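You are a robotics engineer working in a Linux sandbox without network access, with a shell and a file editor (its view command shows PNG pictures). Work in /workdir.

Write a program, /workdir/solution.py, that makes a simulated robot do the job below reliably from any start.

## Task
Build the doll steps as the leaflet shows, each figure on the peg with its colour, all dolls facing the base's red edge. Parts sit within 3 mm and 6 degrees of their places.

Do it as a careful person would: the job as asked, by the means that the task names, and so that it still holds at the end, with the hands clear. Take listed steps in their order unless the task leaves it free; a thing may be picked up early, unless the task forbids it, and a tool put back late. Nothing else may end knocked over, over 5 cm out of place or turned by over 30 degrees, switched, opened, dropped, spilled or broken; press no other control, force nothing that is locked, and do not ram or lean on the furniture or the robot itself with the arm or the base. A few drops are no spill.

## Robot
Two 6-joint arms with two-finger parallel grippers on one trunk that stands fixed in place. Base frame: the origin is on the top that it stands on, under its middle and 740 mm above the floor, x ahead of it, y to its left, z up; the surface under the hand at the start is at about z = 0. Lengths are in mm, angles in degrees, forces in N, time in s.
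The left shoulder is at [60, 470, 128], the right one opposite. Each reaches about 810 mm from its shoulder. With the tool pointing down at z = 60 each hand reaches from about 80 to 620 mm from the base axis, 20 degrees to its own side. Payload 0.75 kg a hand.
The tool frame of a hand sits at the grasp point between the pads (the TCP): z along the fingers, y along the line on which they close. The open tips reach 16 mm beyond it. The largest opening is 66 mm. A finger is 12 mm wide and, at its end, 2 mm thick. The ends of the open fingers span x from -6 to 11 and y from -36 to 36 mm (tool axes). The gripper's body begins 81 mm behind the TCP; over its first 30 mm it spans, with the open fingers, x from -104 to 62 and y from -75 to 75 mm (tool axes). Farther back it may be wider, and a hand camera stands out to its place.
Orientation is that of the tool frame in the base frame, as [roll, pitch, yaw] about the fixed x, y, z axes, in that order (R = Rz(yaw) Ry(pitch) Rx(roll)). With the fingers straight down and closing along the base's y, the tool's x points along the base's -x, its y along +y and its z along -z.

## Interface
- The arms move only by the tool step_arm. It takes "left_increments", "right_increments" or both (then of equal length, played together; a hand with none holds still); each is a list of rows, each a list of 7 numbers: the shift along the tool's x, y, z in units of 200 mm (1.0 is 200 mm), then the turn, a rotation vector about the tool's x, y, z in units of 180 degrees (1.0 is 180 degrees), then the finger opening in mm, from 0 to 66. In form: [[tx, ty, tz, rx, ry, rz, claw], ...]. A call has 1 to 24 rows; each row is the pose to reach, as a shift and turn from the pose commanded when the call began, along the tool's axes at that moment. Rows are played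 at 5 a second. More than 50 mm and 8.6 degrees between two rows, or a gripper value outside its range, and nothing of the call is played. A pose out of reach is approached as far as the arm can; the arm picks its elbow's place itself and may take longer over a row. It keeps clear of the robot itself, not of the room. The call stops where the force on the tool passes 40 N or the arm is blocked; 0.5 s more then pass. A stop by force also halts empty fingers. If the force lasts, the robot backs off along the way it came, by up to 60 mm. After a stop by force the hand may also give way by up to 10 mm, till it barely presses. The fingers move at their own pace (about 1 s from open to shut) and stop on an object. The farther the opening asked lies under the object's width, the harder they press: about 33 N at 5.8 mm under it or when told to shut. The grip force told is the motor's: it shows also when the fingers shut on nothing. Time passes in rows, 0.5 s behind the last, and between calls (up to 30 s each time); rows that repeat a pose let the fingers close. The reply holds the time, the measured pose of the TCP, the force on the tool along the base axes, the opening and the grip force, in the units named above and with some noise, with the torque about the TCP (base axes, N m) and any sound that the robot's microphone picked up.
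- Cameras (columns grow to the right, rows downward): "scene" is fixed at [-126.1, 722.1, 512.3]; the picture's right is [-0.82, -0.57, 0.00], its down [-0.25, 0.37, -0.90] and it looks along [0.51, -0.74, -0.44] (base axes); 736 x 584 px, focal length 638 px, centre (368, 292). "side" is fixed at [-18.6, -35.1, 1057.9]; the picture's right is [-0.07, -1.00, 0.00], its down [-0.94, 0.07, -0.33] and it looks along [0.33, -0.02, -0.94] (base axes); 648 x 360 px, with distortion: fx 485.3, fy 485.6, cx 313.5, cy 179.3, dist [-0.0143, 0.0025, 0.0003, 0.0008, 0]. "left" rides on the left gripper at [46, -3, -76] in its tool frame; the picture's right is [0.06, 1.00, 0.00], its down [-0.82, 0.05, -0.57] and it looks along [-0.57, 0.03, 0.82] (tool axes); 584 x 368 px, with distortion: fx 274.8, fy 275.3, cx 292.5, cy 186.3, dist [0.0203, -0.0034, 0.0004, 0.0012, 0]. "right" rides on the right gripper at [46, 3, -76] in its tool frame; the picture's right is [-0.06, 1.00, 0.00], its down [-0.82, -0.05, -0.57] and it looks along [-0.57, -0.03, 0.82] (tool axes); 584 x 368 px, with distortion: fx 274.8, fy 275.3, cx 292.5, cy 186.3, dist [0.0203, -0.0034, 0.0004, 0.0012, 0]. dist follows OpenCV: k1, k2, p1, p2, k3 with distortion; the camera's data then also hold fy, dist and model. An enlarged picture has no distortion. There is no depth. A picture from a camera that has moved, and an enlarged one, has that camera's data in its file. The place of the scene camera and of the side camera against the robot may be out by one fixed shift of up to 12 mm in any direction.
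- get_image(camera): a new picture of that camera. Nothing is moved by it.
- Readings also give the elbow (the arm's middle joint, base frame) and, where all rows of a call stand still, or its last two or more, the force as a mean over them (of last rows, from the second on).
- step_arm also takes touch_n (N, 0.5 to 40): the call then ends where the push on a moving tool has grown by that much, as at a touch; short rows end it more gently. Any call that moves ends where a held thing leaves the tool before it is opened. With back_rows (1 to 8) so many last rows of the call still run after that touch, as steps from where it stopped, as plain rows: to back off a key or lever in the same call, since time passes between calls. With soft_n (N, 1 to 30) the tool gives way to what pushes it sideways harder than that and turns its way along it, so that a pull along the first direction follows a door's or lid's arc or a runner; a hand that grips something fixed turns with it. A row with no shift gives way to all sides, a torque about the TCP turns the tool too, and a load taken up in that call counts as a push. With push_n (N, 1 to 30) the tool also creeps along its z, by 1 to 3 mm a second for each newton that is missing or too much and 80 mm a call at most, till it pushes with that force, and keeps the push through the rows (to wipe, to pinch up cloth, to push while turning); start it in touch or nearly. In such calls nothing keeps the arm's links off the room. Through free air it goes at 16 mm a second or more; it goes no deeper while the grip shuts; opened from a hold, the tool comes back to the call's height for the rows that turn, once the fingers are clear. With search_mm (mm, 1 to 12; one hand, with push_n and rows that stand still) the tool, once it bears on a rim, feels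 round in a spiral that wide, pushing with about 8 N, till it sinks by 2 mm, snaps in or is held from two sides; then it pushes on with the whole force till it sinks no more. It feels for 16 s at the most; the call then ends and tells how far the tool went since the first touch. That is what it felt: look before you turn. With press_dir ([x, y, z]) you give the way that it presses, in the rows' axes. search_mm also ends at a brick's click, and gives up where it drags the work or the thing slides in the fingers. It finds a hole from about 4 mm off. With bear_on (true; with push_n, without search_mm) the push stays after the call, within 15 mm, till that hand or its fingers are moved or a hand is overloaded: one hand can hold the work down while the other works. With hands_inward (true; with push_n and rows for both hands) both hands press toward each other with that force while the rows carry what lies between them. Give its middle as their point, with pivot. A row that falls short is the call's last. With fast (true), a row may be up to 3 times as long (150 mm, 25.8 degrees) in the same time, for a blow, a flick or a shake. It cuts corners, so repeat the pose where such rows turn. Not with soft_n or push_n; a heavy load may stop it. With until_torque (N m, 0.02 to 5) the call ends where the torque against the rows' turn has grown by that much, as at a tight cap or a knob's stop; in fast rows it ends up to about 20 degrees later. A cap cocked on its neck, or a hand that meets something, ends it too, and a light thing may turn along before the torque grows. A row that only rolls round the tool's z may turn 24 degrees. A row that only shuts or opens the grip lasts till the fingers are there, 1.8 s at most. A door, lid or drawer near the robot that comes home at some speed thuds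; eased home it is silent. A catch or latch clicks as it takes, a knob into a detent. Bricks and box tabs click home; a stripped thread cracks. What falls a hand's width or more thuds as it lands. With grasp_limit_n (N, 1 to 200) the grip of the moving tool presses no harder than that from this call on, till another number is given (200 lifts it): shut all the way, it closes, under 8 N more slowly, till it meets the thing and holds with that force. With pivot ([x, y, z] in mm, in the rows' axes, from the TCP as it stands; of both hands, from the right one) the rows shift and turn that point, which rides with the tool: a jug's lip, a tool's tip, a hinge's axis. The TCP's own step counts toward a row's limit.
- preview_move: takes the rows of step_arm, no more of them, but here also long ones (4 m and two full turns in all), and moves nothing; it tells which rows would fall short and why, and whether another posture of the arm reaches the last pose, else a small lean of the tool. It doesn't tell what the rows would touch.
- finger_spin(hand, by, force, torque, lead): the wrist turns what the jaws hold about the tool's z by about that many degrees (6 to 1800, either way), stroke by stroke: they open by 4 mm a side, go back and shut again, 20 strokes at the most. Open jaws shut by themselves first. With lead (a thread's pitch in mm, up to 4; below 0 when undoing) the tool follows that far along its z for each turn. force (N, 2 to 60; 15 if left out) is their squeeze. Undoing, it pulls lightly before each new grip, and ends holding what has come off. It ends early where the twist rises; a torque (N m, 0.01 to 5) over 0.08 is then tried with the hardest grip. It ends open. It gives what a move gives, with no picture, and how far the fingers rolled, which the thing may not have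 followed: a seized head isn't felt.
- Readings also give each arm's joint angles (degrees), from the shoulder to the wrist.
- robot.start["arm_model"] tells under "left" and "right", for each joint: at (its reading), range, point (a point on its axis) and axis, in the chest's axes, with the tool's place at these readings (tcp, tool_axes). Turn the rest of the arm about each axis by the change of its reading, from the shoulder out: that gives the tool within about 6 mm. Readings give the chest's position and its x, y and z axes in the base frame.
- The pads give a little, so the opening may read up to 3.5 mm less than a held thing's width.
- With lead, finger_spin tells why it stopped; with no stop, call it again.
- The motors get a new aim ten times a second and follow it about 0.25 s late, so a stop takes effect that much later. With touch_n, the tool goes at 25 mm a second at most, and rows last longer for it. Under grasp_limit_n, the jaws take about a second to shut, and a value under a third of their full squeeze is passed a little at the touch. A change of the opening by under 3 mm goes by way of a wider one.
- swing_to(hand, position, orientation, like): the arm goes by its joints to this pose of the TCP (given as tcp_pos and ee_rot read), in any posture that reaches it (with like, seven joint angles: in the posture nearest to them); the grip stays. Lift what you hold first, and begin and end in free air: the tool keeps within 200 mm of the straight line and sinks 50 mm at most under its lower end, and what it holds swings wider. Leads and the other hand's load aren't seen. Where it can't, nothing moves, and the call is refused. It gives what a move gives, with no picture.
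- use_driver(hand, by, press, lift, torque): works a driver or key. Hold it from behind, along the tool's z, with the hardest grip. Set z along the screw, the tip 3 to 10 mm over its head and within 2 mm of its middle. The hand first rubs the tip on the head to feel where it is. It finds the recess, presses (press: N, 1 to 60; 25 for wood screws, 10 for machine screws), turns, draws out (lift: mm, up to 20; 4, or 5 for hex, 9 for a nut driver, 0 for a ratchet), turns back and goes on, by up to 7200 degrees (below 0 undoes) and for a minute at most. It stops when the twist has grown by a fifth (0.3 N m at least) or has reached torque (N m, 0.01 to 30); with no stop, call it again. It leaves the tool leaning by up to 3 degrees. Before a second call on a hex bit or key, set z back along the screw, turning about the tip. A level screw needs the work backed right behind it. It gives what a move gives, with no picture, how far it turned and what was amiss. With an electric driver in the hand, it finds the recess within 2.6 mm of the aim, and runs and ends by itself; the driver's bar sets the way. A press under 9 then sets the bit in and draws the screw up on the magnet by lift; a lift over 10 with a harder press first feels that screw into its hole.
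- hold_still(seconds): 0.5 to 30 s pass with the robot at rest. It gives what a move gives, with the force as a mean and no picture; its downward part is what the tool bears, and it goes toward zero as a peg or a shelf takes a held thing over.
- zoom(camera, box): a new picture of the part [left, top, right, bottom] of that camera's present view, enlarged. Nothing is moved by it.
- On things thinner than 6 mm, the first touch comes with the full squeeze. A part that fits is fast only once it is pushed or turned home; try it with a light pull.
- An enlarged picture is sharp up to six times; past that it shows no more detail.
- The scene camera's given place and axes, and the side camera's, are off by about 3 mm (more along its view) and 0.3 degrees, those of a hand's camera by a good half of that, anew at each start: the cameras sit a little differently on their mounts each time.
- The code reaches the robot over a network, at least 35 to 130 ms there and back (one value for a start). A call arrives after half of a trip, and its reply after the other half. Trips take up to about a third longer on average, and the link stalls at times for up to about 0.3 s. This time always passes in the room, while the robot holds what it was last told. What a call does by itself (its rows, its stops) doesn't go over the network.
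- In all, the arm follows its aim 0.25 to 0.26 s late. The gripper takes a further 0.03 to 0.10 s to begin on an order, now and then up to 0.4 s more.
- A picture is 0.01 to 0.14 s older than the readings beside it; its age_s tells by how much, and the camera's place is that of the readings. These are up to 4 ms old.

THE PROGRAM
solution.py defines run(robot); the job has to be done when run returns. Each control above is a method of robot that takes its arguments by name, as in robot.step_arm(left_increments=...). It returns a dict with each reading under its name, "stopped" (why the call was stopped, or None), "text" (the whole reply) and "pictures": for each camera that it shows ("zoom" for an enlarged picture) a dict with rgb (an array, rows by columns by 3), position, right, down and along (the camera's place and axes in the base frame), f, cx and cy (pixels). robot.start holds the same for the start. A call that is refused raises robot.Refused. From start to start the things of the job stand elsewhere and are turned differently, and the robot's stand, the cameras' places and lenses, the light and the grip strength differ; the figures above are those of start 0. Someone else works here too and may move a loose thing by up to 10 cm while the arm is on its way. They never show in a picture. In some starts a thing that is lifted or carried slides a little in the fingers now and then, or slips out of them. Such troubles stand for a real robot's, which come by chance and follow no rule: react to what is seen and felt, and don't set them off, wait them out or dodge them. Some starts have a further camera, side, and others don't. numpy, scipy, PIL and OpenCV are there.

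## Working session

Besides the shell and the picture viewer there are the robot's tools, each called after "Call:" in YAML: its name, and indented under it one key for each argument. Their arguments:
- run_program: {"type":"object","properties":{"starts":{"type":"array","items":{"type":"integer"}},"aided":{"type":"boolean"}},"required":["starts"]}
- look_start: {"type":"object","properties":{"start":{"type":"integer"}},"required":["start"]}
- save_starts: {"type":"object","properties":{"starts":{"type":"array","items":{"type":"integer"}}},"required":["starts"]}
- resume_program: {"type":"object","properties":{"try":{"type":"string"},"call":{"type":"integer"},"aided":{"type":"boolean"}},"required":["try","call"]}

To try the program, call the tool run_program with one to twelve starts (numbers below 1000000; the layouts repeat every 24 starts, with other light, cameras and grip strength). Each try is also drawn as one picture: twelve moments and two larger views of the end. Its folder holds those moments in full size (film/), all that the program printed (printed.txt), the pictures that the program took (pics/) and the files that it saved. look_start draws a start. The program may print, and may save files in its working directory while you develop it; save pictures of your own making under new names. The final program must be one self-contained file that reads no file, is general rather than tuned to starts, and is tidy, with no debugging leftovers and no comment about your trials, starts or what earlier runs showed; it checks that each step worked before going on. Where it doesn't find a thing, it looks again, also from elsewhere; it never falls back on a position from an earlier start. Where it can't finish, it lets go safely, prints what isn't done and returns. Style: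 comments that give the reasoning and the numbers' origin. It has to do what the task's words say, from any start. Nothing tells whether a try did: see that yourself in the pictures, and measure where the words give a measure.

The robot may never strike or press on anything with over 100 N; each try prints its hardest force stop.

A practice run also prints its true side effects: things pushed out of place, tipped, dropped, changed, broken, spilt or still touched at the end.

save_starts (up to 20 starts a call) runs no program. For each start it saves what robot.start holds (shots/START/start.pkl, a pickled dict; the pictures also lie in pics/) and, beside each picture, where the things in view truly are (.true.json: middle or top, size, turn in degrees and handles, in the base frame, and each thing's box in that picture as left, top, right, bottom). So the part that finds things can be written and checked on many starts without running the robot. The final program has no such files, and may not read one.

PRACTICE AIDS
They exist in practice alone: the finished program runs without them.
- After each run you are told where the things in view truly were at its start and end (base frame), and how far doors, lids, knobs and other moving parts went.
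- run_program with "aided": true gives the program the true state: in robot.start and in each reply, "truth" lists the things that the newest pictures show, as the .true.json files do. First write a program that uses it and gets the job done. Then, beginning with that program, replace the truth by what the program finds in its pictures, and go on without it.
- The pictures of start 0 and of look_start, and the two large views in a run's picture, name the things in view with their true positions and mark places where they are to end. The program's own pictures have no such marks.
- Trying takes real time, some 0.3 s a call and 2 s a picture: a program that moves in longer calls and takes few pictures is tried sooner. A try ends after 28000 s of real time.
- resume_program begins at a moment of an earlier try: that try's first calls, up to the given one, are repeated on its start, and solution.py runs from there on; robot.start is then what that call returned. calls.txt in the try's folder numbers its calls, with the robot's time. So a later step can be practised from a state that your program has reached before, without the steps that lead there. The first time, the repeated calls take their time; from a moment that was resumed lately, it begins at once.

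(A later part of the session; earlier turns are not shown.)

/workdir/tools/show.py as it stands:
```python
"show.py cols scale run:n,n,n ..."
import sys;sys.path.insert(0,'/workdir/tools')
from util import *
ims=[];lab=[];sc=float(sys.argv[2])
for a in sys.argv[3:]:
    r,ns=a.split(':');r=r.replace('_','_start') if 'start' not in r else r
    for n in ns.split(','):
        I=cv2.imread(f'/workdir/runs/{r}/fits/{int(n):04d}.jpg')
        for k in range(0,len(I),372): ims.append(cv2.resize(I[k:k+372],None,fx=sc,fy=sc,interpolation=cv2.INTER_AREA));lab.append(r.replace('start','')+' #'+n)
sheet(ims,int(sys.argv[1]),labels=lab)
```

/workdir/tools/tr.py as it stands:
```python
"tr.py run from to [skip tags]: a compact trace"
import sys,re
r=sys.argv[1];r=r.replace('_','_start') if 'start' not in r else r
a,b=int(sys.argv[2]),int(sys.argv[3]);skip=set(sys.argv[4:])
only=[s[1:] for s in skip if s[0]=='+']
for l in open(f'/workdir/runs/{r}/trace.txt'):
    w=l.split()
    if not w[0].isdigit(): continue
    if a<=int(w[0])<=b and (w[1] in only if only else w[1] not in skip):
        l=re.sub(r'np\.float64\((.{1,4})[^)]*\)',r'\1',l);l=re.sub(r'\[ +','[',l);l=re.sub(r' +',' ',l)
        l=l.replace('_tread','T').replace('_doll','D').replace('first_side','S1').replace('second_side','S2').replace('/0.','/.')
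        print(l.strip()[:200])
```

Call:
run_program:
  starts: [68,65,43,39,35,57,64,12]

```text
start 68: the program ran to its end; ended at 1967 s after 2319 calls; force stops 0; side effects: none; picture: runs/024_start68/film.png
truly, at the start (base frame, mm): grooved base middle [270.0, -6.0, 28.0], turned 168.0 degrees; stepped side middle [430.0, -194.0, 78.0], turned -89.0 degrees; stepped side middle [430.0, -249.0, 78.0], turned -89.0 degrees; green tread middle [398.0, 286.0, 35.0], turned -89.0 degrees; yellow doll middle [149.0, -240.0, 12.0], turned -80.0 degrees; blue doll middle [374.0, -307.0, 48.0], turned 26.0 degrees; pink doll middle [385.0, -434.0, 48.0], turned 126.0 degrees; white doll middle [510.0, -100.0, 48.0], turned -99.0 degrees; yellow tread middle [230.0, 284.0, 35.0], turned -89.0 degrees; purple doll middle [143.0, -286.0, 30.0], turned -128.0 degrees; green doll middle [289.0, -360.0, 48.0], turned 98.0 degrees; orange doll middle [451.0, -130.0, 48.0], turned 59.0 degrees; red tread middle [314.0, 285.0, 35.0], turned -89.0 degrees; red doll middle [137.0, -424.0, 50.0], turned -28.0 degrees; toy water pot middle [222.0, -374.0, 48.0], turned 41.0 degrees; black doll middle [155.0, -364.0, 35.0], turned -84.0 degrees
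truly, at the end (base frame, mm): grooved base middle [319.0, -6.0, 28.0], turned -33.0 degrees; stepped side middle [226.0, 56.0, 89.0], turned -33.0 degrees; stepped side middle [413.0, -68.0, 89.0], turned -34.0 degrees; green tread middle [289.0, -50.0, 73.0], turned -33.0 degrees; yellow doll middle [216.0, -9.0, 103.0], turned -35.0 degrees; blue doll middle [263.0, -40.0, 103.0], turned -34.0 degrees; pink doll middle [310.0, -70.0, 103.0], turned -34.0 degrees; white doll middle [356.0, -101.0, 103.0], turned -33.0 degrees; yellow tread middle [319.0, -6.0, 109.0], turned -34.0 degrees; purple doll middle [261.0, 26.0, 139.0], turned -34.0 degrees; green doll middle [316.0, -11.0, 139.0], turned -33.0 degrees; orange doll middle [371.0, -48.0, 139.0], turned -33.0 degrees; red tread middle [351.0, 44.0, 151.0], turned -31.0 degrees; red doll middle [137.0, -424.0, 50.0], turned -24.0 degrees; toy water pot middle [347.0, 39.0, 181.0], turned 32.0 degrees; black doll middle [403.0, 6.0, 188.0], turned -31.0 degrees
Trying again, as no hand reaches the red doll.
Trying again, as no hand reaches the red doll.
Trying again, as the second side does not go in.
Trying again, as no hand reaches the red doll.
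Trying again, as no hand reaches the red doll.
Trying again, as no hand reaches the red doll.
Trying again, as no hand reaches the red doll.
Trying again, as no hand reaches the red doll.
Trying again, as no hand reaches the red doll.
Trying again, as no hand reaches the red doll.
Trying again, as no hand reaches the red doll.
DROP black doll 20 24 [371. -28. 295.]
Trying again, as it was dropped for practice.
Trying again, as the black doll is not where it was.
Trying again, as the black doll is not where it was.
Trying again, as the black doll is not where it was.
Trying again, as no hand reaches the black doll.
Trying again, as no hand reaches the black doll.
Trying again, as no hand reaches the red doll.
Trying again, as no hand reaches the red doll.
DROP green doll 9 23 [ 403. -193.  253.]
Trying again, as it was dropped for practice.
DROP purple doll 23 28 [239. -14. 288.]
Trying again, as it was dropped for practice.
DROP white doll 10 12 [352. -98. 144.]
Trying again, as it was dropped for practice.
Trying again, as the pink doll is not where it was.
DROP pink doll 14 43 [ 324. -334.  247.]
Trying again, as it was dropped for practice.
DROP yellow doll 19 23 [211.  -5. 196.]
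Trying again, as it was dropped for practice.
Trying again, as no hand reaches the red doll.
Trying again, as no hand reaches the red doll.
Trying again, as the black doll is not where it was.
Not in place: red doll.
cpu 320 s, real 3443 s

start 65: the program ran to its end; ended at 1699 s after 1722 calls; force stops 0; side effects: none; picture: runs/024_start65/film.png
truly, at the start (base frame, mm): grooved base middle [335.0, 40.0, 28.0], turned -90.0 degrees; stepped side middle [428.0, -144.0, 78.0], turned -90.0 degrees; stepped side middle [429.0, -199.0, 78.0], turned -90.0 degrees; green tread middle [399.0, 336.0, 35.0], turned -90.0 degrees; yellow doll middle [513.0, 55.0, 48.0], turned 10.0 degrees; blue doll middle [360.0, -442.0, 12.0], turned -171.0 degrees; pink doll middle [481.0, -322.0, 48.0], turned -106.0 degrees; white doll middle [162.0, 47.0, 30.0], turned 137.0 degrees; yellow tread middle [231.0, 335.0, 35.0], turned -90.0 degrees; purple doll middle [472.0, -253.0, 48.0], turned 38.0 degrees; green doll middle [161.0, -190.0, 30.0], turned 116.0 degrees; orange doll middle [321.0, -413.0, 30.0], turned 136.0 degrees; red tread middle [315.0, 335.0, 35.0], turned -90.0 degrees; red doll middle [156.0, -439.0, 51.0], turned 106.0 degrees; toy water pot middle [201.0, -15.0, 48.0], turned 136.0 degrees; black doll middle [354.0, -299.0, 53.0], turned -140.0 degrees
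truly, at the end (base frame, mm): grooved base middle [321.0, 32.0, 28.0], turned -33.0 degrees; stepped side middle [227.0, 94.0, 89.0], turned -33.0 degrees; stepped side middle [415.0, -28.0, 89.0], turned -33.0 degrees; green tread middle [292.0, -12.0, 73.0], turned -33.0 degrees; yellow doll middle [219.0, 29.0, 103.0], turned -33.0 degrees; blue doll middle [265.0, -2.0, 103.0], turned -34.0 degrees; pink doll middle [312.0, -32.0, 103.0], turned -34.0 degrees; white doll middle [359.0, -63.0, 103.0], turned -34.0 degrees; yellow tread middle [321.0, 33.0, 109.0], turned -33.0 degrees; purple doll middle [263.0, 64.0, 139.0], turned -34.0 degrees; green doll middle [318.0, 28.0, 139.0], turned -33.0 degrees; orange doll middle [373.0, -8.0, 139.0], turned -34.0 degrees; red tread middle [350.0, 78.0, 145.0], turned -33.0 degrees; red doll middle [292.0, 110.0, 179.0], turned -33.0 degrees; toy water pot middle [347.0, 74.0, 175.0], turned 114.0 degrees; black doll middle [402.0, 37.0, 180.0], turned -33.0 degrees
Trying again, as no hand reaches the red doll.
DROP black doll 12 13 [398.  43. 211.]
Trying again, as it was dropped for practice.
DROP orange doll 22 36 [ 398. -165.  177.]
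Trying again, as it was dropped for practice.
DROP green doll 7 31 [ 177. -162.  164.]
Trying again, as it was dropped for practice.
DROP white doll 9 22 [ 466. -334.  139.]
Trying again, as it was dropped for practice.
DROP pink doll 13 23 [ 425. -159.  233.]
Trying again, as it was dropped for practice.
DROP blue doll 6 21 [ 343. -291.  261.]
Trying again, as it was dropped for practice.
The doll steps are built.
cpu 250 s, real 2712 s

start 43: the program ran to its end; ended at 1403 s after 1619 calls; force stops 0; side effects: none; picture: runs/024_start43/film.png
truly, at the start (base frame, mm): grooved base middle [257.0, 20.0, 28.0], turned -16.0 degrees; stepped side middle [421.0, -187.0, 78.0], turned -90.0 degrees; stepped side middle [421.0, -242.0, 78.0], turned -90.0 degrees; green tread middle [395.0, 293.0, 35.0], turned -90.0 degrees; yellow doll middle [298.0, -383.0, 48.0], turned 32.0 degrees; blue doll middle [473.0, -325.0, 48.0], turned -40.0 degrees; pink doll middle [538.0, -255.0, 30.0], turned 23.0 degrees; white doll middle [217.0, -200.0, 48.0], turned -148.0 degrees; yellow tread middle [227.0, 293.0, 35.0], turned -90.0 degrees; purple doll middle [145.0, -325.0, 30.0], turned 85.0 degrees; green doll middle [301.0, -187.0, 48.0], turned 73.0 degrees; orange doll middle [383.0, -388.0, 48.0], turned -127.0 degrees; red tread middle [311.0, 293.0, 35.0], turned -90.0 degrees; red doll middle [156.0, -252.0, 35.0], turned 59.0 degrees; toy water pot middle [410.0, -142.0, 48.0], turned -178.0 degrees; black doll middle [161.0, -150.0, 35.0], turned -131.0 degrees
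truly, at the end (base frame, mm): grooved base middle [318.0, -1.0, 28.0], turned -30.0 degrees; stepped side middle [222.0, 56.0, 89.0], turned -31.0 degrees; stepped side middle [415.0, -57.0, 89.0], turned -30.0 degrees; green tread middle [291.0, -47.0, 73.0], turned -30.0 degrees; yellow doll middle [215.0, -9.0, 103.0], turned -31.0 degrees; blue doll middle [263.0, -37.0, 103.0], turned -31.0 degrees; pink doll middle [312.0, -66.0, 103.0], turned -31.0 degrees; white doll middle [360.0, -94.0, 103.0], turned -31.0 degrees; yellow tread middle [318.0, -1.0, 109.0], turned -30.0 degrees; purple doll middle [258.0, 28.0, 139.0], turned -31.0 degrees; green doll middle [315.0, -6.0, 139.0], turned -31.0 degrees; orange doll middle [372.0, -39.0, 139.0], turned -32.0 degrees; red tread middle [346.0, 45.0, 145.0], turned -31.0 degrees; red doll middle [286.0, 74.0, 179.0], turned -31.0 degrees; toy water pot middle [343.0, 40.0, 175.0], turned 146.0 degrees; black doll middle [400.0, 7.0, 180.0], turned -31.0 degrees
DROP black doll 18 25 [353. -28. 293.]
Trying again, as it was dropped for practice.
DROP red doll 8 21 [ 252. -110.  208.]
Trying again, as it was dropped for practice.
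DROP orange doll 12 23 [ 411. -183.  178.]
Trying again, as it was dropped for practice.
DROP white doll 8 27 [ 234. -170.  124.]
Trying again, as it was dropped for practice.
DROP yellow doll 10 24 [ 325. -322.  251.]
Trying again, as it was dropped for practice.
The doll steps are built.
cpu 240 s, real 2385 s

start 39: the program ran to its end; ended at 1456 s after 1577 calls; force stops 0; side effects: none; picture: runs/024_start39/film.png
truly, at the start (base frame, mm): grooved base middle [329.0, -2.0, 28.0], turned -90.0 degrees; stepped side middle [421.0, -187.0, 78.0], turned -90.0 degrees; stepped side middle [421.0, -242.0, 78.0], turned -90.0 degrees; green tread middle [395.0, 293.0, 35.0], turned -90.0 degrees; yellow doll middle [406.0, -485.0, 12.0], turned -163.0 degrees; blue doll middle [531.0, -110.0, 30.0], turned 83.0 degrees; pink doll middle [272.0, -308.0, 48.0], turned 21.0 degrees; white doll middle [476.0, -115.0, 48.0], turned -18.0 degrees; yellow tread middle [227.0, 293.0, 35.0], turned -90.0 degrees; purple doll middle [371.0, -381.0, 48.0], turned -36.0 degrees; green doll middle [462.0, -305.0, 48.0], turned -60.0 degrees; orange doll middle [471.0, -43.0, 48.0], turned 119.0 degrees; red tread middle [311.0, 293.0, 35.0], turned -90.0 degrees; red doll middle [196.0, -81.0, 53.0], turned -121.0 degrees; toy water pot middle [150.0, -140.0, 30.0], turned -122.0 degrees; black doll middle [495.0, -385.0, 53.0], turned 51.0 degrees
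truly, at the end (base frame, mm): grooved base middle [316.0, 2.0, 28.0], turned -33.0 degrees; stepped side middle [222.0, 63.0, 89.0], turned -33.0 degrees; stepped side middle [411.0, -58.0, 89.0], turned -33.0 degrees; green tread middle [288.0, -43.0, 73.0], turned -33.0 degrees; yellow doll middle [214.0, -2.0, 103.0], turned -32.0 degrees; blue doll middle [261.0, -33.0, 103.0], turned -33.0 degrees; pink doll middle [308.0, -62.0, 103.0], turned -33.0 degrees; white doll middle [355.0, -93.0, 103.0], turned -33.0 degrees; yellow tread middle [317.0, 3.0, 109.0], turned -33.0 degrees; purple doll middle [259.0, 34.0, 139.0], turned -33.0 degrees; green doll middle [314.0, -2.0, 139.0], turned -33.0 degrees; orange doll middle [369.0, -38.0, 139.0], turned -33.0 degrees; red tread middle [346.0, 47.0, 145.0], turned -33.0 degrees; red doll middle [287.0, 79.0, 180.0], turned -34.0 degrees; toy water pot middle [81.0, -37.0, 13.0], turned 99.0 degrees; black doll middle [397.0, 6.0, 180.0], turned -33.0 degrees
Trying again, as the arch is not where it was.
DROP pot 9 17 [261. -16. 243.]
Trying again, as it was dropped for practice.
Trying again, as no hand reaches the pot.
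Trying again, as no hand reaches the pot.
DROP orange doll 5 16 [ 189. -184.  133.]
Trying again, as it was dropped for practice.
DROP purple doll 17 24 [223. -44. 350.]
Trying again, as it was dropped for practice.
DROP blue doll 5 21 [ 357. -306.  228.]
Trying again, as it was dropped for practice.
DROP yellow doll 11 18 [231. -72. 236.]
Trying again, as it was dropped for practice.
Trying again, as no hand reaches the pot.
Trying again, as no hand reaches the pot.
Not in place: pot.
cpu 245 s, real 2432 s

start 35: the program ran to its end; ended at 2015 s after 2215 calls; force stops 0; side effects: none; picture: runs/024_start35/film.png
truly, at the start (base frame, mm): grooved base middle [329.0, 48.0, 28.0], turned -90.0 degrees; stepped side middle [421.0, -137.0, 78.0], turned -90.0 degrees; stepped side middle [421.0, -192.0, 78.0], turned -90.0 degrees; green tread middle [395.0, 343.0, 35.0], turned -90.0 degrees; yellow doll middle [551.0, -81.0, 30.0], turned 125.0 degrees; blue doll middle [430.0, -346.0, 48.0], turned -67.0 degrees; pink doll middle [295.0, -276.0, 48.0], turned 133.0 degrees; white doll middle [171.0, -206.0, 30.0], turned -95.0 degrees; yellow tread middle [227.0, 343.0, 35.0], turned -90.0 degrees; purple doll middle [147.0, 29.0, 30.0], turned 78.0 degrees; green doll middle [489.0, -256.0, 48.0], turned 24.0 degrees; orange doll middle [207.0, 32.0, 48.0], turned -2.0 degrees; red tread middle [311.0, 343.0, 35.0], turned -90.0 degrees; red doll middle [241.0, -149.0, 53.0], turned 118.0 degrees; toy water pot middle [308.0, -414.0, 30.0], turned -60.0 degrees; black doll middle [154.0, -281.0, 35.0], turned -30.0 degrees
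truly, at the end (base frame, mm): grooved base middle [316.0, 42.0, 28.0], turned -31.0 degrees; stepped side middle [220.0, 100.0, 89.0], turned -31.0 degrees; stepped side middle [413.0, -15.0, 89.0], turned -31.0 degrees; green tread middle [289.0, -3.0, 73.0], turned -31.0 degrees; yellow doll middle [214.0, 35.0, 103.0], turned -31.0 degrees; blue doll middle [262.0, 6.0, 103.0], turned -31.0 degrees; pink doll middle [310.0, -23.0, 103.0], turned -31.0 degrees; white doll middle [358.0, -51.0, 103.0], turned -30.0 degrees; yellow tread middle [316.0, 43.0, 109.0], turned -31.0 degrees; purple doll middle [257.0, 72.0, 139.0], turned -31.0 degrees; green doll middle [314.0, 38.0, 139.0], turned -31.0 degrees; orange doll middle [370.0, 5.0, 139.0], turned -31.0 degrees; red tread middle [344.0, 89.0, 145.0], turned -31.0 degrees; red doll middle [285.0, 117.0, 179.0], turned -31.0 degrees; toy water pot middle [341.0, 83.0, 175.0], turned 139.0 degrees; black doll middle [397.0, 50.0, 180.0], turned -29.0 degrees
Trying again, as the arch does not go in.
While putting it aside: the arch does not go in.
DROP black doll 10 17 [396. -34. 284.]
Trying again, as it was dropped for practice.
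DROP pot 11 24 [ 430. -190.  238.]
Trying again, as it was dropped for practice.
DROP orange doll 14 21 [415. -77. 202.]
Trying again, as it was dropped for practice.
DROP green doll 20 23 [310.  18. 219.]
Trying again, as it was dropped for practice.
DROP pink doll 25 37 [ 333. -123.  208.]
Trying again, as it was dropped for practice.
The doll steps are built.
cpu 368 s, real 3170 s

start 57: the program ran to its end; ended at 1423 s after 1508 calls; force stops 0; side effects: none; picture: runs/024_start57/film.png
truly, at the start (base frame, mm): grooved base middle [415.0, -1.0, 28.0], turned -103.0 degrees; stepped side middle [421.0, -187.0, 78.0], turned -90.0 degrees; stepped side middle [421.0, -242.0, 78.0], turned -90.0 degrees; green tread middle [395.0, 293.0, 35.0], turned -90.0 degrees; yellow doll middle [142.0, -125.0, 12.0], turned 129.0 degrees; blue doll middle [338.0, -412.0, 48.0], turned -117.0 degrees; pink doll middle [198.0, -476.0, 30.0], turned 36.0 degrees; white doll middle [259.0, -479.0, 30.0], turned -133.0 degrees; yellow tread middle [227.0, 293.0, 35.0], turned -90.0 degrees; purple doll middle [153.0, -305.0, 30.0], turned -14.0 degrees; green doll middle [244.0, -415.0, 48.0], turned -78.0 degrees; orange doll middle [237.0, 114.0, 48.0], turned -155.0 degrees; red tread middle [311.0, 293.0, 35.0], turned -90.0 degrees; red doll middle [468.0, -341.0, 53.0], turned -178.0 degrees; toy water pot middle [202.0, -243.0, 48.0], turned 52.0 degrees; black doll middle [218.0, 43.0, 53.0], turned 76.0 degrees
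truly, at the end (base frame, mm): grooved base middle [318.0, 2.0, 28.0], turned -32.0 degrees; stepped side middle [223.0, 61.0, 89.0], turned -32.0 degrees; stepped side middle [413.0, -57.0, 89.0], turned -32.0 degrees; green tread middle [289.0, -44.0, 73.0], turned -32.0 degrees; yellow doll middle [215.0, -5.0, 103.0], turned -33.0 degrees; blue doll middle [263.0, -34.0, 103.0], turned -32.0 degrees; pink doll middle [310.0, -64.0, 103.0], turned -33.0 degrees; white doll middle [357.0, -93.0, 103.0], turned -33.0 degrees; yellow tread middle [319.0, 2.0, 109.0], turned -32.0 degrees; purple doll middle [260.0, 32.0, 139.0], turned -32.0 degrees; green doll middle [315.0, -3.0, 139.0], turned -33.0 degrees; orange doll middle [371.0, -38.0, 139.0], turned -33.0 degrees; red tread middle [347.0, 47.0, 145.0], turned -32.0 degrees; red doll middle [287.0, 77.0, 179.0], turned -31.0 degrees; toy water pot middle [343.0, 42.0, 175.0], turned 48.0 degrees; black doll middle [400.0, 7.0, 180.0], turned -32.0 degrees
DROP pot 3 12 [ 237. -178.  123.]
Trying again, as it was dropped for practice.
DROP purple doll 6 13 [ 233. -158.  155.]
Trying again, as it was dropped for practice.
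DROP pink doll 14 26 [ 427. -295.  235.]
Trying again, as it was dropped for practice.
DROP yellow doll 12 18 [224. -45. 220.]
Trying again, as it was dropped for practice.
The doll steps are built.
cpu 223 s, real 2353 s

start 64: the program ran to its end; ended at 1917 s after 1879 calls; force stops 0; side effects: none; picture: runs/024_start64/film.png
truly, at the start (base frame, mm): grooved base middle [342.0, -19.0, 28.0], turned -92.0 degrees; stepped side middle [429.0, -206.0, 78.0], turned -92.0 degrees; stepped side middle [428.0, -261.0, 78.0], turned -92.0 degrees; green tread middle [416.0, 274.0, 35.0], turned -92.0 degrees; yellow doll middle [162.0, -168.0, 30.0], turned -4.0 degrees; blue doll middle [366.0, -301.0, 48.0], turned -136.0 degrees; pink doll middle [560.0, -331.0, 12.0], turned -58.0 degrees; white doll middle [482.0, -77.0, 48.0], turned 156.0 degrees; yellow tread middle [248.0, 279.0, 35.0], turned -92.0 degrees; purple doll middle [228.0, -177.0, 48.0], turned 105.0 degrees; green doll middle [131.0, -330.0, 30.0], turned -38.0 degrees; orange doll middle [166.0, 64.0, 30.0], turned 174.0 degrees; red tread middle [332.0, 277.0, 35.0], turned -92.0 degrees; red doll middle [226.0, -257.0, 53.0], turned -160.0 degrees; toy water pot middle [168.0, -355.0, 13.0], turned 147.0 degrees; black doll middle [306.0, -430.0, 53.0], turned -8.0 degrees
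truly, at the end (base frame, mm): grooved base middle [324.0, -7.0, 28.0], turned -31.0 degrees; stepped side middle [228.0, 51.0, 89.0], turned -31.0 degrees; stepped side middle [421.0, -64.0, 89.0], turned -31.0 degrees; green tread middle [297.0, -53.0, 73.0], turned -31.0 degrees; yellow doll middle [223.0, -14.0, 103.0], turned -30.0 degrees; blue doll middle [271.0, -43.0, 103.0], turned -31.0 degrees; pink doll middle [319.0, -72.0, 103.0], turned -31.0 degrees; white doll middle [366.0, -101.0, 103.0], turned -30.0 degrees; yellow tread middle [324.0, -6.0, 109.0], turned -31.0 degrees; purple doll middle [264.0, 22.0, 139.0], turned -31.0 degrees; green doll middle [321.0, -11.0, 139.0], turned -31.0 degrees; orange doll middle [378.0, -45.0, 139.0], turned -31.0 degrees; red tread middle [353.0, 40.0, 145.0], turned -31.0 degrees; red doll middle [293.0, 69.0, 180.0], turned -31.0 degrees; toy water pot middle [349.0, 35.0, 175.0], turned 153.0 degrees; black doll middle [406.0, 0.0, 180.0], turned -31.0 degrees
DROP black doll 9 22 [ 426. -278.  227.]
Trying again, as it was dropped for practice.
DROP red doll 20 27 [271.  14. 299.]
Trying again, as it was dropped for practice.
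DROP green doll 18 27 [ 287. -100.  355.]
Trying again, as it was dropped for practice.
DROP purple doll 6 14 [178. -31. 148.]
Trying again, as it was dropped for practice.
DROP pink doll 14 22 [ 377. -182.  228.]
Trying again, as it was dropped for practice.
The doll steps are built.
cpu 298 s, real 2912 s

start 12: the program ran to its end; ended at 1831 s after 1792 calls; force stops 0; side effects: none; picture: runs/024_start12/film.png
truly, at the start (base frame, mm): grooved base middle [270.0, -20.0, 28.0], turned 90.0 degrees; stepped side middle [416.0, -201.0, 78.0], turned -89.0 degrees; stepped side middle [416.0, -256.0, 78.0], turned -89.0 degrees; green tread middle [383.0, 278.0, 35.0], turned -89.0 degrees; yellow doll middle [404.0, -111.0, 48.0], turned 149.0 degrees; blue doll middle [475.0, -138.0, 48.0], turned 132.0 degrees; pink doll middle [203.0, -444.0, 48.0], turned 121.0 degrees; white doll middle [304.0, -337.0, 48.0], turned 179.0 degrees; yellow tread middle [215.0, 276.0, 35.0], turned -89.0 degrees; purple doll middle [571.0, -346.0, 12.0], turned 88.0 degrees; green doll middle [353.0, -445.0, 48.0], turned -12.0 degrees; orange doll middle [455.0, -386.0, 48.0], turned 105.0 degrees; red tread middle [299.0, 277.0, 35.0], turned -89.0 degrees; red doll middle [547.0, -107.0, 35.0], turned -75.0 degrees; toy water pot middle [527.0, -302.0, 30.0], turned -88.0 degrees; black doll middle [435.0, -56.0, 53.0], turned 162.0 degrees
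truly, at the end (base frame, mm): grooved base middle [307.0, -8.0, 28.0], turned -31.0 degrees; stepped side middle [211.0, 50.0, 89.0], turned -31.0 degrees; stepped side middle [403.0, -66.0, 89.0], turned -31.0 degrees; green tread middle [279.0, -54.0, 73.0], turned -31.0 degrees; yellow doll middle [204.0, -15.0, 103.0], turned -31.0 degrees; blue doll middle [252.0, -44.0, 103.0], turned -32.0 degrees; pink doll middle [300.0, -73.0, 103.0], turned -31.0 degrees; white doll middle [348.0, -102.0, 103.0], turned -33.0 degrees; yellow tread middle [308.0, -7.0, 109.0], turned -31.0 degrees; purple doll middle [248.0, 22.0, 139.0], turned -33.0 degrees; green doll middle [305.0, -12.0, 139.0], turned -31.0 degrees; orange doll middle [361.0, -46.0, 139.0], turned -31.0 degrees; red tread middle [335.0, 39.0, 145.0], turned -31.0 degrees; red doll middle [276.0, 68.0, 179.0], turned -31.0 degrees; toy water pot middle [332.0, 34.0, 175.0], turned 85.0 degrees; black doll middle [389.0, 0.0, 180.0], turned -31.0 degrees
DROP pot 6 22 [ 506. -252.  193.]
Trying again, as it was dropped for practice.
Trying again, as the pot is not where it was.
DROP orange doll 19 30 [ 416. -153.  173.]
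Trying again, as it was dropped for practice.
DROP green doll 15 25 [ 287. -125.  336.]
Trying again, as it was dropped for practice.
DROP purple doll 10 14 [238.  21. 211.]
Trying again, as it was dropped for practice.
DROP pink doll 19 26 [ 331. -171.  161.]
Trying again, as it was dropped for practice.
DROP blue doll 9 22 [ 372. -304.  263.]
Trying again, as it was dropped for practice.
The doll steps are built.
cpu 286 s, real 2786 s
```

```bash
cd /workdir; python3 tools/tr.py 024_68 0 2700 +take +TROUBLE +aside +sweep +turned +noway +veto +BLOCKED +ADRIFT +DROP +check +found | cut -c1-150 | sed -n '12,200p'
```

```text
254 TROUBLE red doll no hand reaches the red doll
270 TROUBLE red doll no hand reaches the red doll
282 take black doll right [0. 0. 50. 20.25 153.82 -4.49] 1.75
312 aside black doll [385. -520. 0.] -98.75 1.00
342 take orange doll right [0. 0. 50. -123.13 123.13 8.61] 1.70
375 aside orange doll [130. -145. 0.] -12.15 1.00
403 take white doll right [0. 0. 50. -113.44 113.44 25.15] 0.00
426 aside white doll [280. -220. 18.] -41.35 1.00
597 check first side [309.46 -96.07 -12. 0. 0. -55.99] 0.00
597 take first side right [0. 15. 55. -115.23 115.23 22.4 ] 0.00
683 check first side [-0.17 -0.43 -0.27 0.19 -0.2 -0.35] 0.00
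683 check second side [115.48 -141.31 -11.98 0. 0. -56.59] 0.00
683 take second side right [0. 15. 55. -115.23 115.23 22.4 ] 0.00
756 BLOCKED
793 BLOCKED
821 BLOCKED
862 BLOCKED
866 TROUBLE second side the second side does not go in
872 aside second side [431.72 -243.04 18. ] -88.39 1.00
918 check second side [114.16 -142.58 -11.75 0.04 -0.13 -56.08] 0.00
918 take second side right [0. 15. 55. -115.23 115.23 22.4 ] 0.00
1012 check second side [-0.79 -0.14 0.05 -0.07 0.15 -0.2 ] 0.00
1035 found red doll [139.29 -422.45 50.5 ] 0.80 0.42 [138.63 -423.76 50.5 ] 0.00
1041 TROUBLE red doll no hand reaches the red doll
1051 TROUBLE red doll no hand reaches the red doll
1056 take pot right [0. 0. 23. -113.44 113.44 25.15] 0.00
1082 aside pot [220. -160. 18.] -27.30 1.00
1108 take purple doll right [0. 0. 50. -96.66 125.97 21.43] 0.25
1131 aside purple doll [460. -475. 0.] -90.72 1.00
1158 take green doll right [0. 0. 50. -96.66 125.97 21.43] 0.25
1184 aside green doll [445. -355. 18.] -73.37 1.00
1204 check second side [-0.66 -0.14 0.05 -0.07 0.45 -0.19] 0.00
1204 take second side right [0. 15. 55. -115.23 115.23 22.4 ] 0.00
1227 sweep red doll [138.96 -420.15 50.5 ] [214.89 -442.16 23. ] -87.73 [-4.35 109.91 0. ]
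1238 turned (8.89, 10.1)
1291 check second side [-0.01 0.03 0.03 0.1 -0.17 -0.19] 0.00
1291 check second side [-0.01 0.03 0.03 0.1 -0.17 -0.19] 0.00
1298 TROUBLE red doll no hand reaches the red doll
1307 TROUBLE red doll no hand reaches the red doll
1310 check second side [-0.01 0.03 0.03 0.1 -0.17 -0.19] 0.00
1310 take second side right [0. 15. 55. -115.23 115.23 22.4 ] 0.00
1335 sweep red doll [139.3 -423.18 50.5 ] [214.54 -447.44 23. ] -89.44 [-1.07 109.99 0. ]
1348 turned (8.69, 10.1)
1402 check second side [-0.53 -0.03 -0.13 0.17 0.23 -0.05] 0.00
1402 check second side [-0.53 -0.03 -0.13 0.17 0.23 -0.05] 0.00
1409 TROUBLE red doll no hand reaches the red doll
1418 TROUBLE red doll no hand reaches the red doll
1422 check second side [-0.53 -0.03 -0.13 0.17 0.23 -0.05] 0.00
1422 take second side right [0. 15. 55. -115.23 115.23 22.4 ] 0.00
1441 sweep red doll [139.4 -422.9 50.5] [214.69 -447.02 23. ] -89.33 [-1.29 109.99 0. ]
1452 turned (8.92, 11.4)
1506 BLOCKED
1549 BLOCKED
1592 check second side [-0.23 0.23 0.21 0.34 0. 0.08] 0.00
1592 check second side [-0.23 0.23 0.21 0.34 0. 0.08] 0.00
1598 TROUBLE red doll no hand reaches the red doll
1605 TROUBLE red doll no hand reaches the red doll
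1609 check first side [-0.19 -0.41 -0.26 0.2 0.11 -0.34] 0.00
1609 check second side [-0.23 0.23 0.21 0.34 0. 0.08] 0.00
1609 check green tread [-95.3 341.43 -39.08 -0.22 -0.18 -55.85] 0.00
1611 take green tread left [0. 0. 13. -1.23 159.86 6.98] 0.50
1673 check green tread [-0.48 0.89 0.16 -0.42 -0.53 0.01] 0.00
1673 check yellow tread [-235.52 191.35 -76.1 -0.08 -0.45 -55.5 ] 0.00
1675 take yellow tread left [0. 0. 11. 0. 160. 0.] 0.00
1733 check yellow tread [-0.24 0.42 0.37 -0.12 -0.21 -0.01] 0.00
1733 check red tread [-165.78 186.06 -111.16 -0.19 -0.24 -56. ] 0.00
1734 take red tread left [0. 0. 11. 0. 160. 0.] 0.00
1795 check red tread [-0.21 0.24 0.43 -0.51 -0.26 0.17] 0.00
1795 check arch [-33.37 258.91 -115.05 0.1 0.36 -55.01] 0.00
1796 take arch left [0. 0. 94. 0. 158. 0.] 0.00
1840 check arch [-0. -0.19 -0.25 0.11 -0.66 -0.06] 0.00
1840 check black doll [272.51 -448.32 -148.77 0.06 0.37 -66.72] 10.50
1840 take black doll right [0. 0. 50. -113.44 113.44 25.15] 0.00
1864 DROP black doll [370.9 -27.97 295.45]
1867 TROUBLE black doll it was dropped for practice
1884 found black doll [372.72 -24.16 144.53] 0.84 0.43 [372.56 -22.9 145.23] 41.33
1891 TROUBLE black doll the black doll is not where it was
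1909 found black doll [374.35 -18.55 143.63] 1.06 0.29 [371.98 -23.56 143.63] 0.00
1915 TROUBLE black doll the black doll is not where it was
1937 found black doll [373.53 -18.29 143.75] 1.21 0.40 [371.31 -23.24 143.75] 0.00
1944 TROUBLE black doll the black doll is not where it was
1963 found black doll [371.87 -17.11 143.74] 1.11 0.45 [369.54 -12.69 142.05] 29.08
1969 check black doll [-7.2 -38.63 -35.35 -16.14 -8.11 5. ] 1.50
1969 TROUBLE black doll no hand reaches the black doll
1977 check black doll [-4.77 -38.33 -35.2 -16.22 -7.94 6.25] 1.50
1978 TROUBLE black doll no hand reaches the black doll
1981 check pot [2.08 -231.8 -127.93 0.26 0.25 4.93] 0.00
1981 take pot right [0. 0. 23. -113.44 113.44 25.15] 0.00
2039 check pot [0.42 -0.1 -0.23 -0. 0. 0.3 ] 0.00
2045 check red doll [141.84 -498.67 -131.52 0.26 0.24 8.21] 3.47
2045 TROUBLE red doll no hand reaches the red doll
2052 check red doll [141.81 -498.72 -131.46 0.26 0.24 8.21] 3.47
2053 TROUBLE red doll no hand reaches the red doll
2056 check orange doll [-144.37 -212.35 -108.4 -0.13 0.12 19.79] 1.50
2056 take orange doll right [0. 0. 50. -113.44 113.44 25.15] 0.00
2122 check orange doll [0.36 -0.25 0.24 -0. -0. 1.08] 1.50
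2122 check green doll [299.32 -222.57 -90.54 -0.18 0.04 -40.85] 1.50
2122 take green doll right [0. 0. 50. -113.44 113.44 25.15] 0.00
2153 DROP green doll [402.62 -192.78 252.72]
2157 TROUBLE green doll it was dropped for practice
2181 found green doll [323.54 -178.6 29.83] 0.55 0.51 [324.58 -178.3 30.24] 100.90
2208 found green doll [325.16 -180.82 29.83] 0.78 0.68 [323.26 -178.36 30.13] 98.33
2214 check green doll [105.81 -108.57 -73.53 98.73 8.89 -17.56] 31.91
2216 take green doll right [-0. -7.09 36.54 -96.18 96.18 46.91] 1.00
2245 aside green doll [385. -520. 0.] -128.75 1.00
2284 check green doll [341.07 -397.44 -108.82 -0.19 -0.06 -104.31] 6.89
2284 take green doll right [0. 0. 50. -113.44 113.44 25.15] 0.00
2364 check green doll [-0.26 -0.44 0.42 -0. -0. 0.23] 1.50
2364 check purple doll [442.28 -315.4 -108.96 -0.18 0.02 -58.28] 1.50
2364 take purple doll right [0. 0. 50. -113.44 113.44 25.15] 0.00
2390 DROP purple doll [238.83 -13.5 287.74]
2394 TROUBLE purple doll it was dropped for practice
2416 found purple doll [241.46 -13.99 102.6 ] 0.97 0.48 [242.61 -13.1 102.6 ] 0.00
2422 check purple doll [11.43 -42.48 -36.12 -0.15 0.1 -3.03] 7.61
2423 take purple doll right [0. 0. 50. -113.44 113.44 25.15] 0.00
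2489 check purple doll [-0.27 -0.18 0.22 0. 0. -0.16] 1.50
2489 check white doll [6.43 -141.8 -54.77 0.14 0.19 -9.49] 1.50
2490 take white doll right [0. 0. 50. -113.44 113.44 25.15] 0.00
2512 DROP white doll [352.45 -97.69 144.43]
2515 TROUBLE white doll it was dropped for practice
2527 check white doll [-0.15 0.29 0.04 0.15 0.19 -3.81] 1.50
2527 take white doll right [0. 0. 50. -113.44 113.44 25.15] 0.00
2588 check white doll [-0.28 0.26 0.14 0. -0. -0.26] 1.50
2593 TROUBLE pink doll the pink doll is not where it was
2609 found pink doll [298.45 -394.18 47.9 ] 0.90 0.49 [299.28 -393.67 47.9 ] 0.00
2614 check pink doll [170.28 -279.1 -55.55 0.29 -0.15 152.59] 1.50
2614 take pink doll right [0. 0. 50. -128.81 98.84 28.56] 0.25
2640 DROP pink doll [324.33 -334.26 246.61]
2644 TROUBLE pink doll it was dropped for practice
2660 found pink doll [351.85 -286.17 29.83] 1.26 0.68 [351.7 -285.4 30.05] 99.31
2677 found pink doll [352.02 -285.19 30.62] 1.54 0.68 [351.8 -285.36 29.84] 97.13
2684 check pink doll [157.79 -188.5 -39.33 -28.8 -120.83 -104.91] 3.04
2695 take blue doll right [0. 0. 50. -113.44 113.44 25.15] 0.00
```

View /workdir/runs/024_start68/film.png

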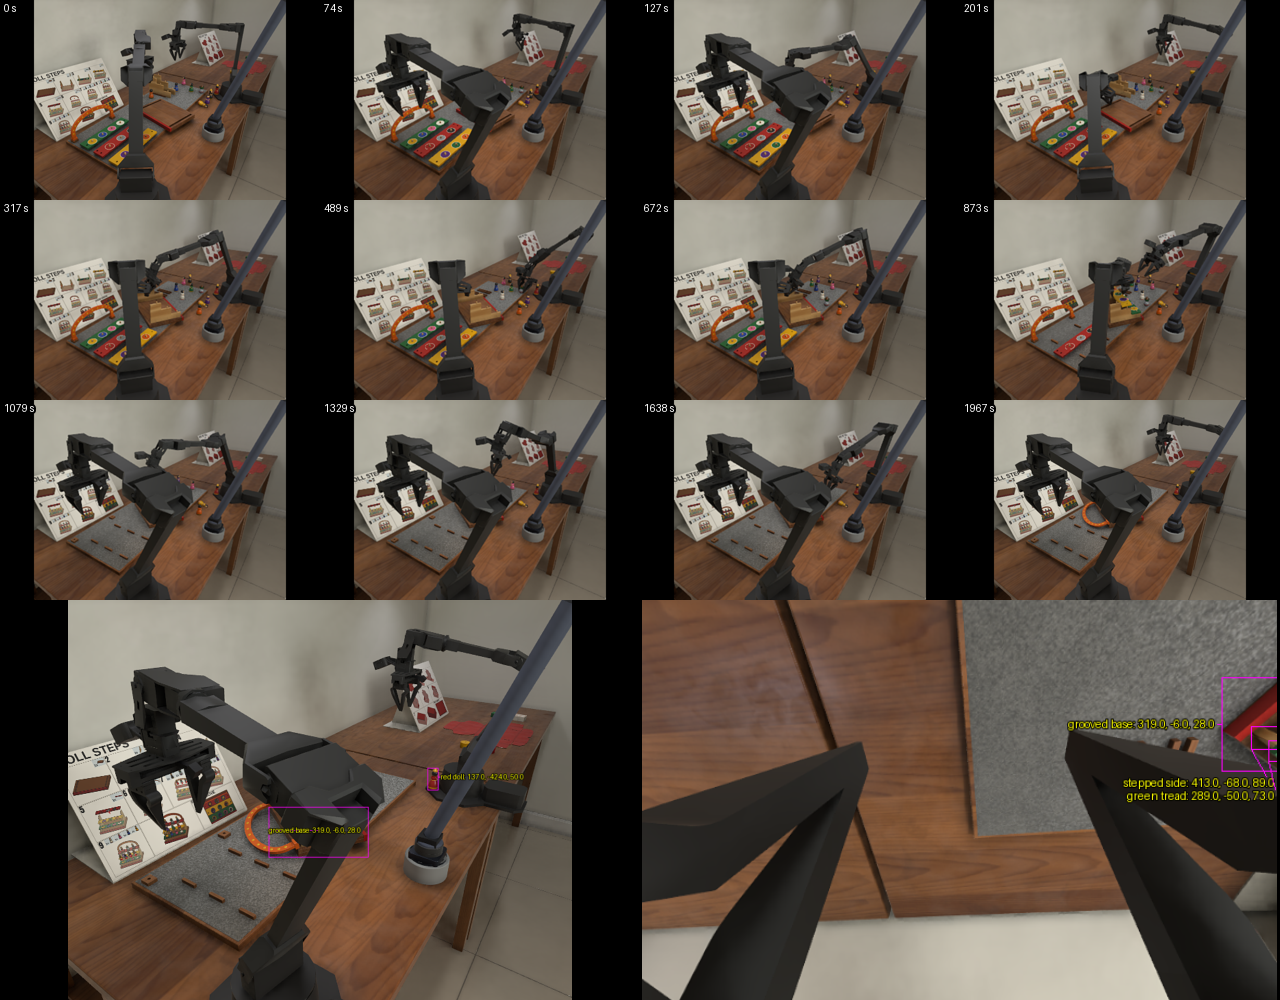

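```bash
cd /workdir; python3 tools/tr.py 024_68 1225 1240 settle | cut -c1-170; python3 tools/tr.py 024_68 2950 3500 +take +TROUBLE +aside +noway +veto +BLOCKED +ADRIFT +DROP +check +found +SHORT +width | cut -c1-150;  python3 tools/show.py 2 1 024_68:$(python3 tools/tr.py 024_68 1225 1240 +fit | sed 's/.*#\([0-9]*\).*/\1/' | paste -sd,),$(python3 tools/tr.py 024_68 1290 1298 +fit | sed 's/.*#\([0-9]*\).*/\1/' | tail -2| paste -sd,)
```

```text
1226 line right [-0. -0.09 -2.2 ] [0.01 0.32 -0.19 -0.05 0.26 0.07] [1. 0.5 -3. ]
1227 fit #143 r 0.80 tray:75/.89 S2:89/.79 arch:7/.00 base:35/1.00
1227 sweep red doll [138.96 -420.15 50.5 ] [214.89 -442.16 23. ] -87.73 [-4.35 109.91 0. ]
1233 fit #144 r 0.80 S2:78/.90
1234 line right [-0.34 0.69 0.65] [0.47 -0.17 -0.03 -0.2 0.11 0.09] [2.6 0. 1. ]
1236 line right [2.16 -0.16 2.87] [0.28 -0.22 -0.27 -0.53 -0.25 0.77] [3.2 -0.6 5.9]
1238 fit #145 r 0.48 S2:85/.54
1238 fit #146 r 0.79 S2:84/.88
1238 turned (8.89, 10.1)
2959 check blue doll [-0.09 0.14 0.29 -0. 0. 0.48] 1.50
2972 found yellow doll [163.15 -250.05 11.83] 0.71 0.75 [146.86 -239.04 12.16] 99.25
2977 check yellow doll [98.19 -216.52 -54.57 117.74 4.14 -91.01] 7.61
2984 take yellow doll right [-0. -9. 31. -69.28 -69.28 -69.28] 2.45
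3006 width 18.80
3012 aside yellow doll [353.85 -268.95 35.88] -92.89 -0.16
3042 found yellow doll [342.49 -294.5 29.83] 1.23 0.71 [340.44 -293.96 29.66] 99.41
3047 check yellow doll [262.02 -143.5 -37.35 93.93 37.94 -27.22] 32.09
3050 take yellow doll right [-0. -7.95 35.23 -89.35 89.35 53.68] 0.00
3077 width 24.10
3082 aside yellow doll [370. -355. 18.] -69.65 1.00
3112 check yellow doll [322.48 -208.36 -55.46 0.06 0.24 -50.98] 1.50
3113 take yellow doll right [0. 0. 50. -113.44 113.44 25.15] 0.00
3128 width 19.20
3152 DROP yellow doll [210.92 -4.76 195.65]
3156 TROUBLE yellow doll it was dropped for practice
3170 check yellow doll [0.13 -0.18 0.15 0.15 0.18 -1.26] 1.50
3178 check blue doll [-0.08 0.14 0.29 -0. 0. 0.54] 1.50
3186 check purple doll [-0.25 -0.28 0.22 -0. -0. 0.07] 1.50
3195 check pink doll [0.07 0.27 0.2 0. -0. -1. ] 1.50
3204 check orange doll [0.27 -0.46 0.24 -0. -0. 1.04] 1.50
3212 check yellow doll [0.12 -0.16 0.15 0.15 0.18 -1.11] 1.50
3218 check pot [0.36 -0.22 -0.23 -0. 0. 0.3 ] 0.00
3224 check green doll [-0.26 -0.47 0.42 -0. -0. 0.11] 1.50
3232 check white doll [-0.24 0.3 0.14 -0. -0. 0.11] 1.50
3242 check red doll [145.51 -498.06 -131.24 0.26 0.24 8.57] 3.47
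3242 check red doll [145.51 -498.06 -131.24 0.26 0.24 8.57] 3.47
3243 TROUBLE red doll no hand reaches the red doll
3255 check red doll [145.74 -498.04 -131.21 0.26 0.24 8.57] 3.47
3255 check red doll [145.74 -498.04 -131.21 0.26 0.24 8.57] 3.47
3255 TROUBLE red doll no hand reaches the red doll
3272 TROUBLE black doll the black doll is not where it was
3293 found black doll [369.32 -15.35 143.67] 0.99 0.53 [370.07 -15.48 143.67] 0.00
3304 check black doll [-11.98 -30.38 -35.86 0.24 0.26 0.61] 1.50
3304 check black doll [-11.98 -30.38 -35.86 0.24 0.26 0.61] 1.50
3305 take black doll right [0. 0. 50. -123.13 123.13 8.61] 1.70
3320 width 19.00
3331 aside black doll [235. -190. 18.] -32.01 1.00
3358 check black doll [-31.6 -248.8 -128.03 0.24 0.26 0.62] 1.50
3358 check black doll [-31.6 -248.8 -128.03 0.24 0.26 0.62] 1.50
3358 take black doll right [0. 0. 50. -113.44 113.44 25.15] 0.00
3369 width 19.20
3393 SHORT right [0.19 2.54 -0.66 0.03 0.83 -0.08] [54.4 31.13 50.87 -0.97 73.29 -3.35] time: 1938.0 | left_tcp_pos: [251.5, 29.4, 272.2] | left_ee_ro
3434 check black doll [-0.49 -0.38 0.28 0. -0. -0.81] 1.50
```

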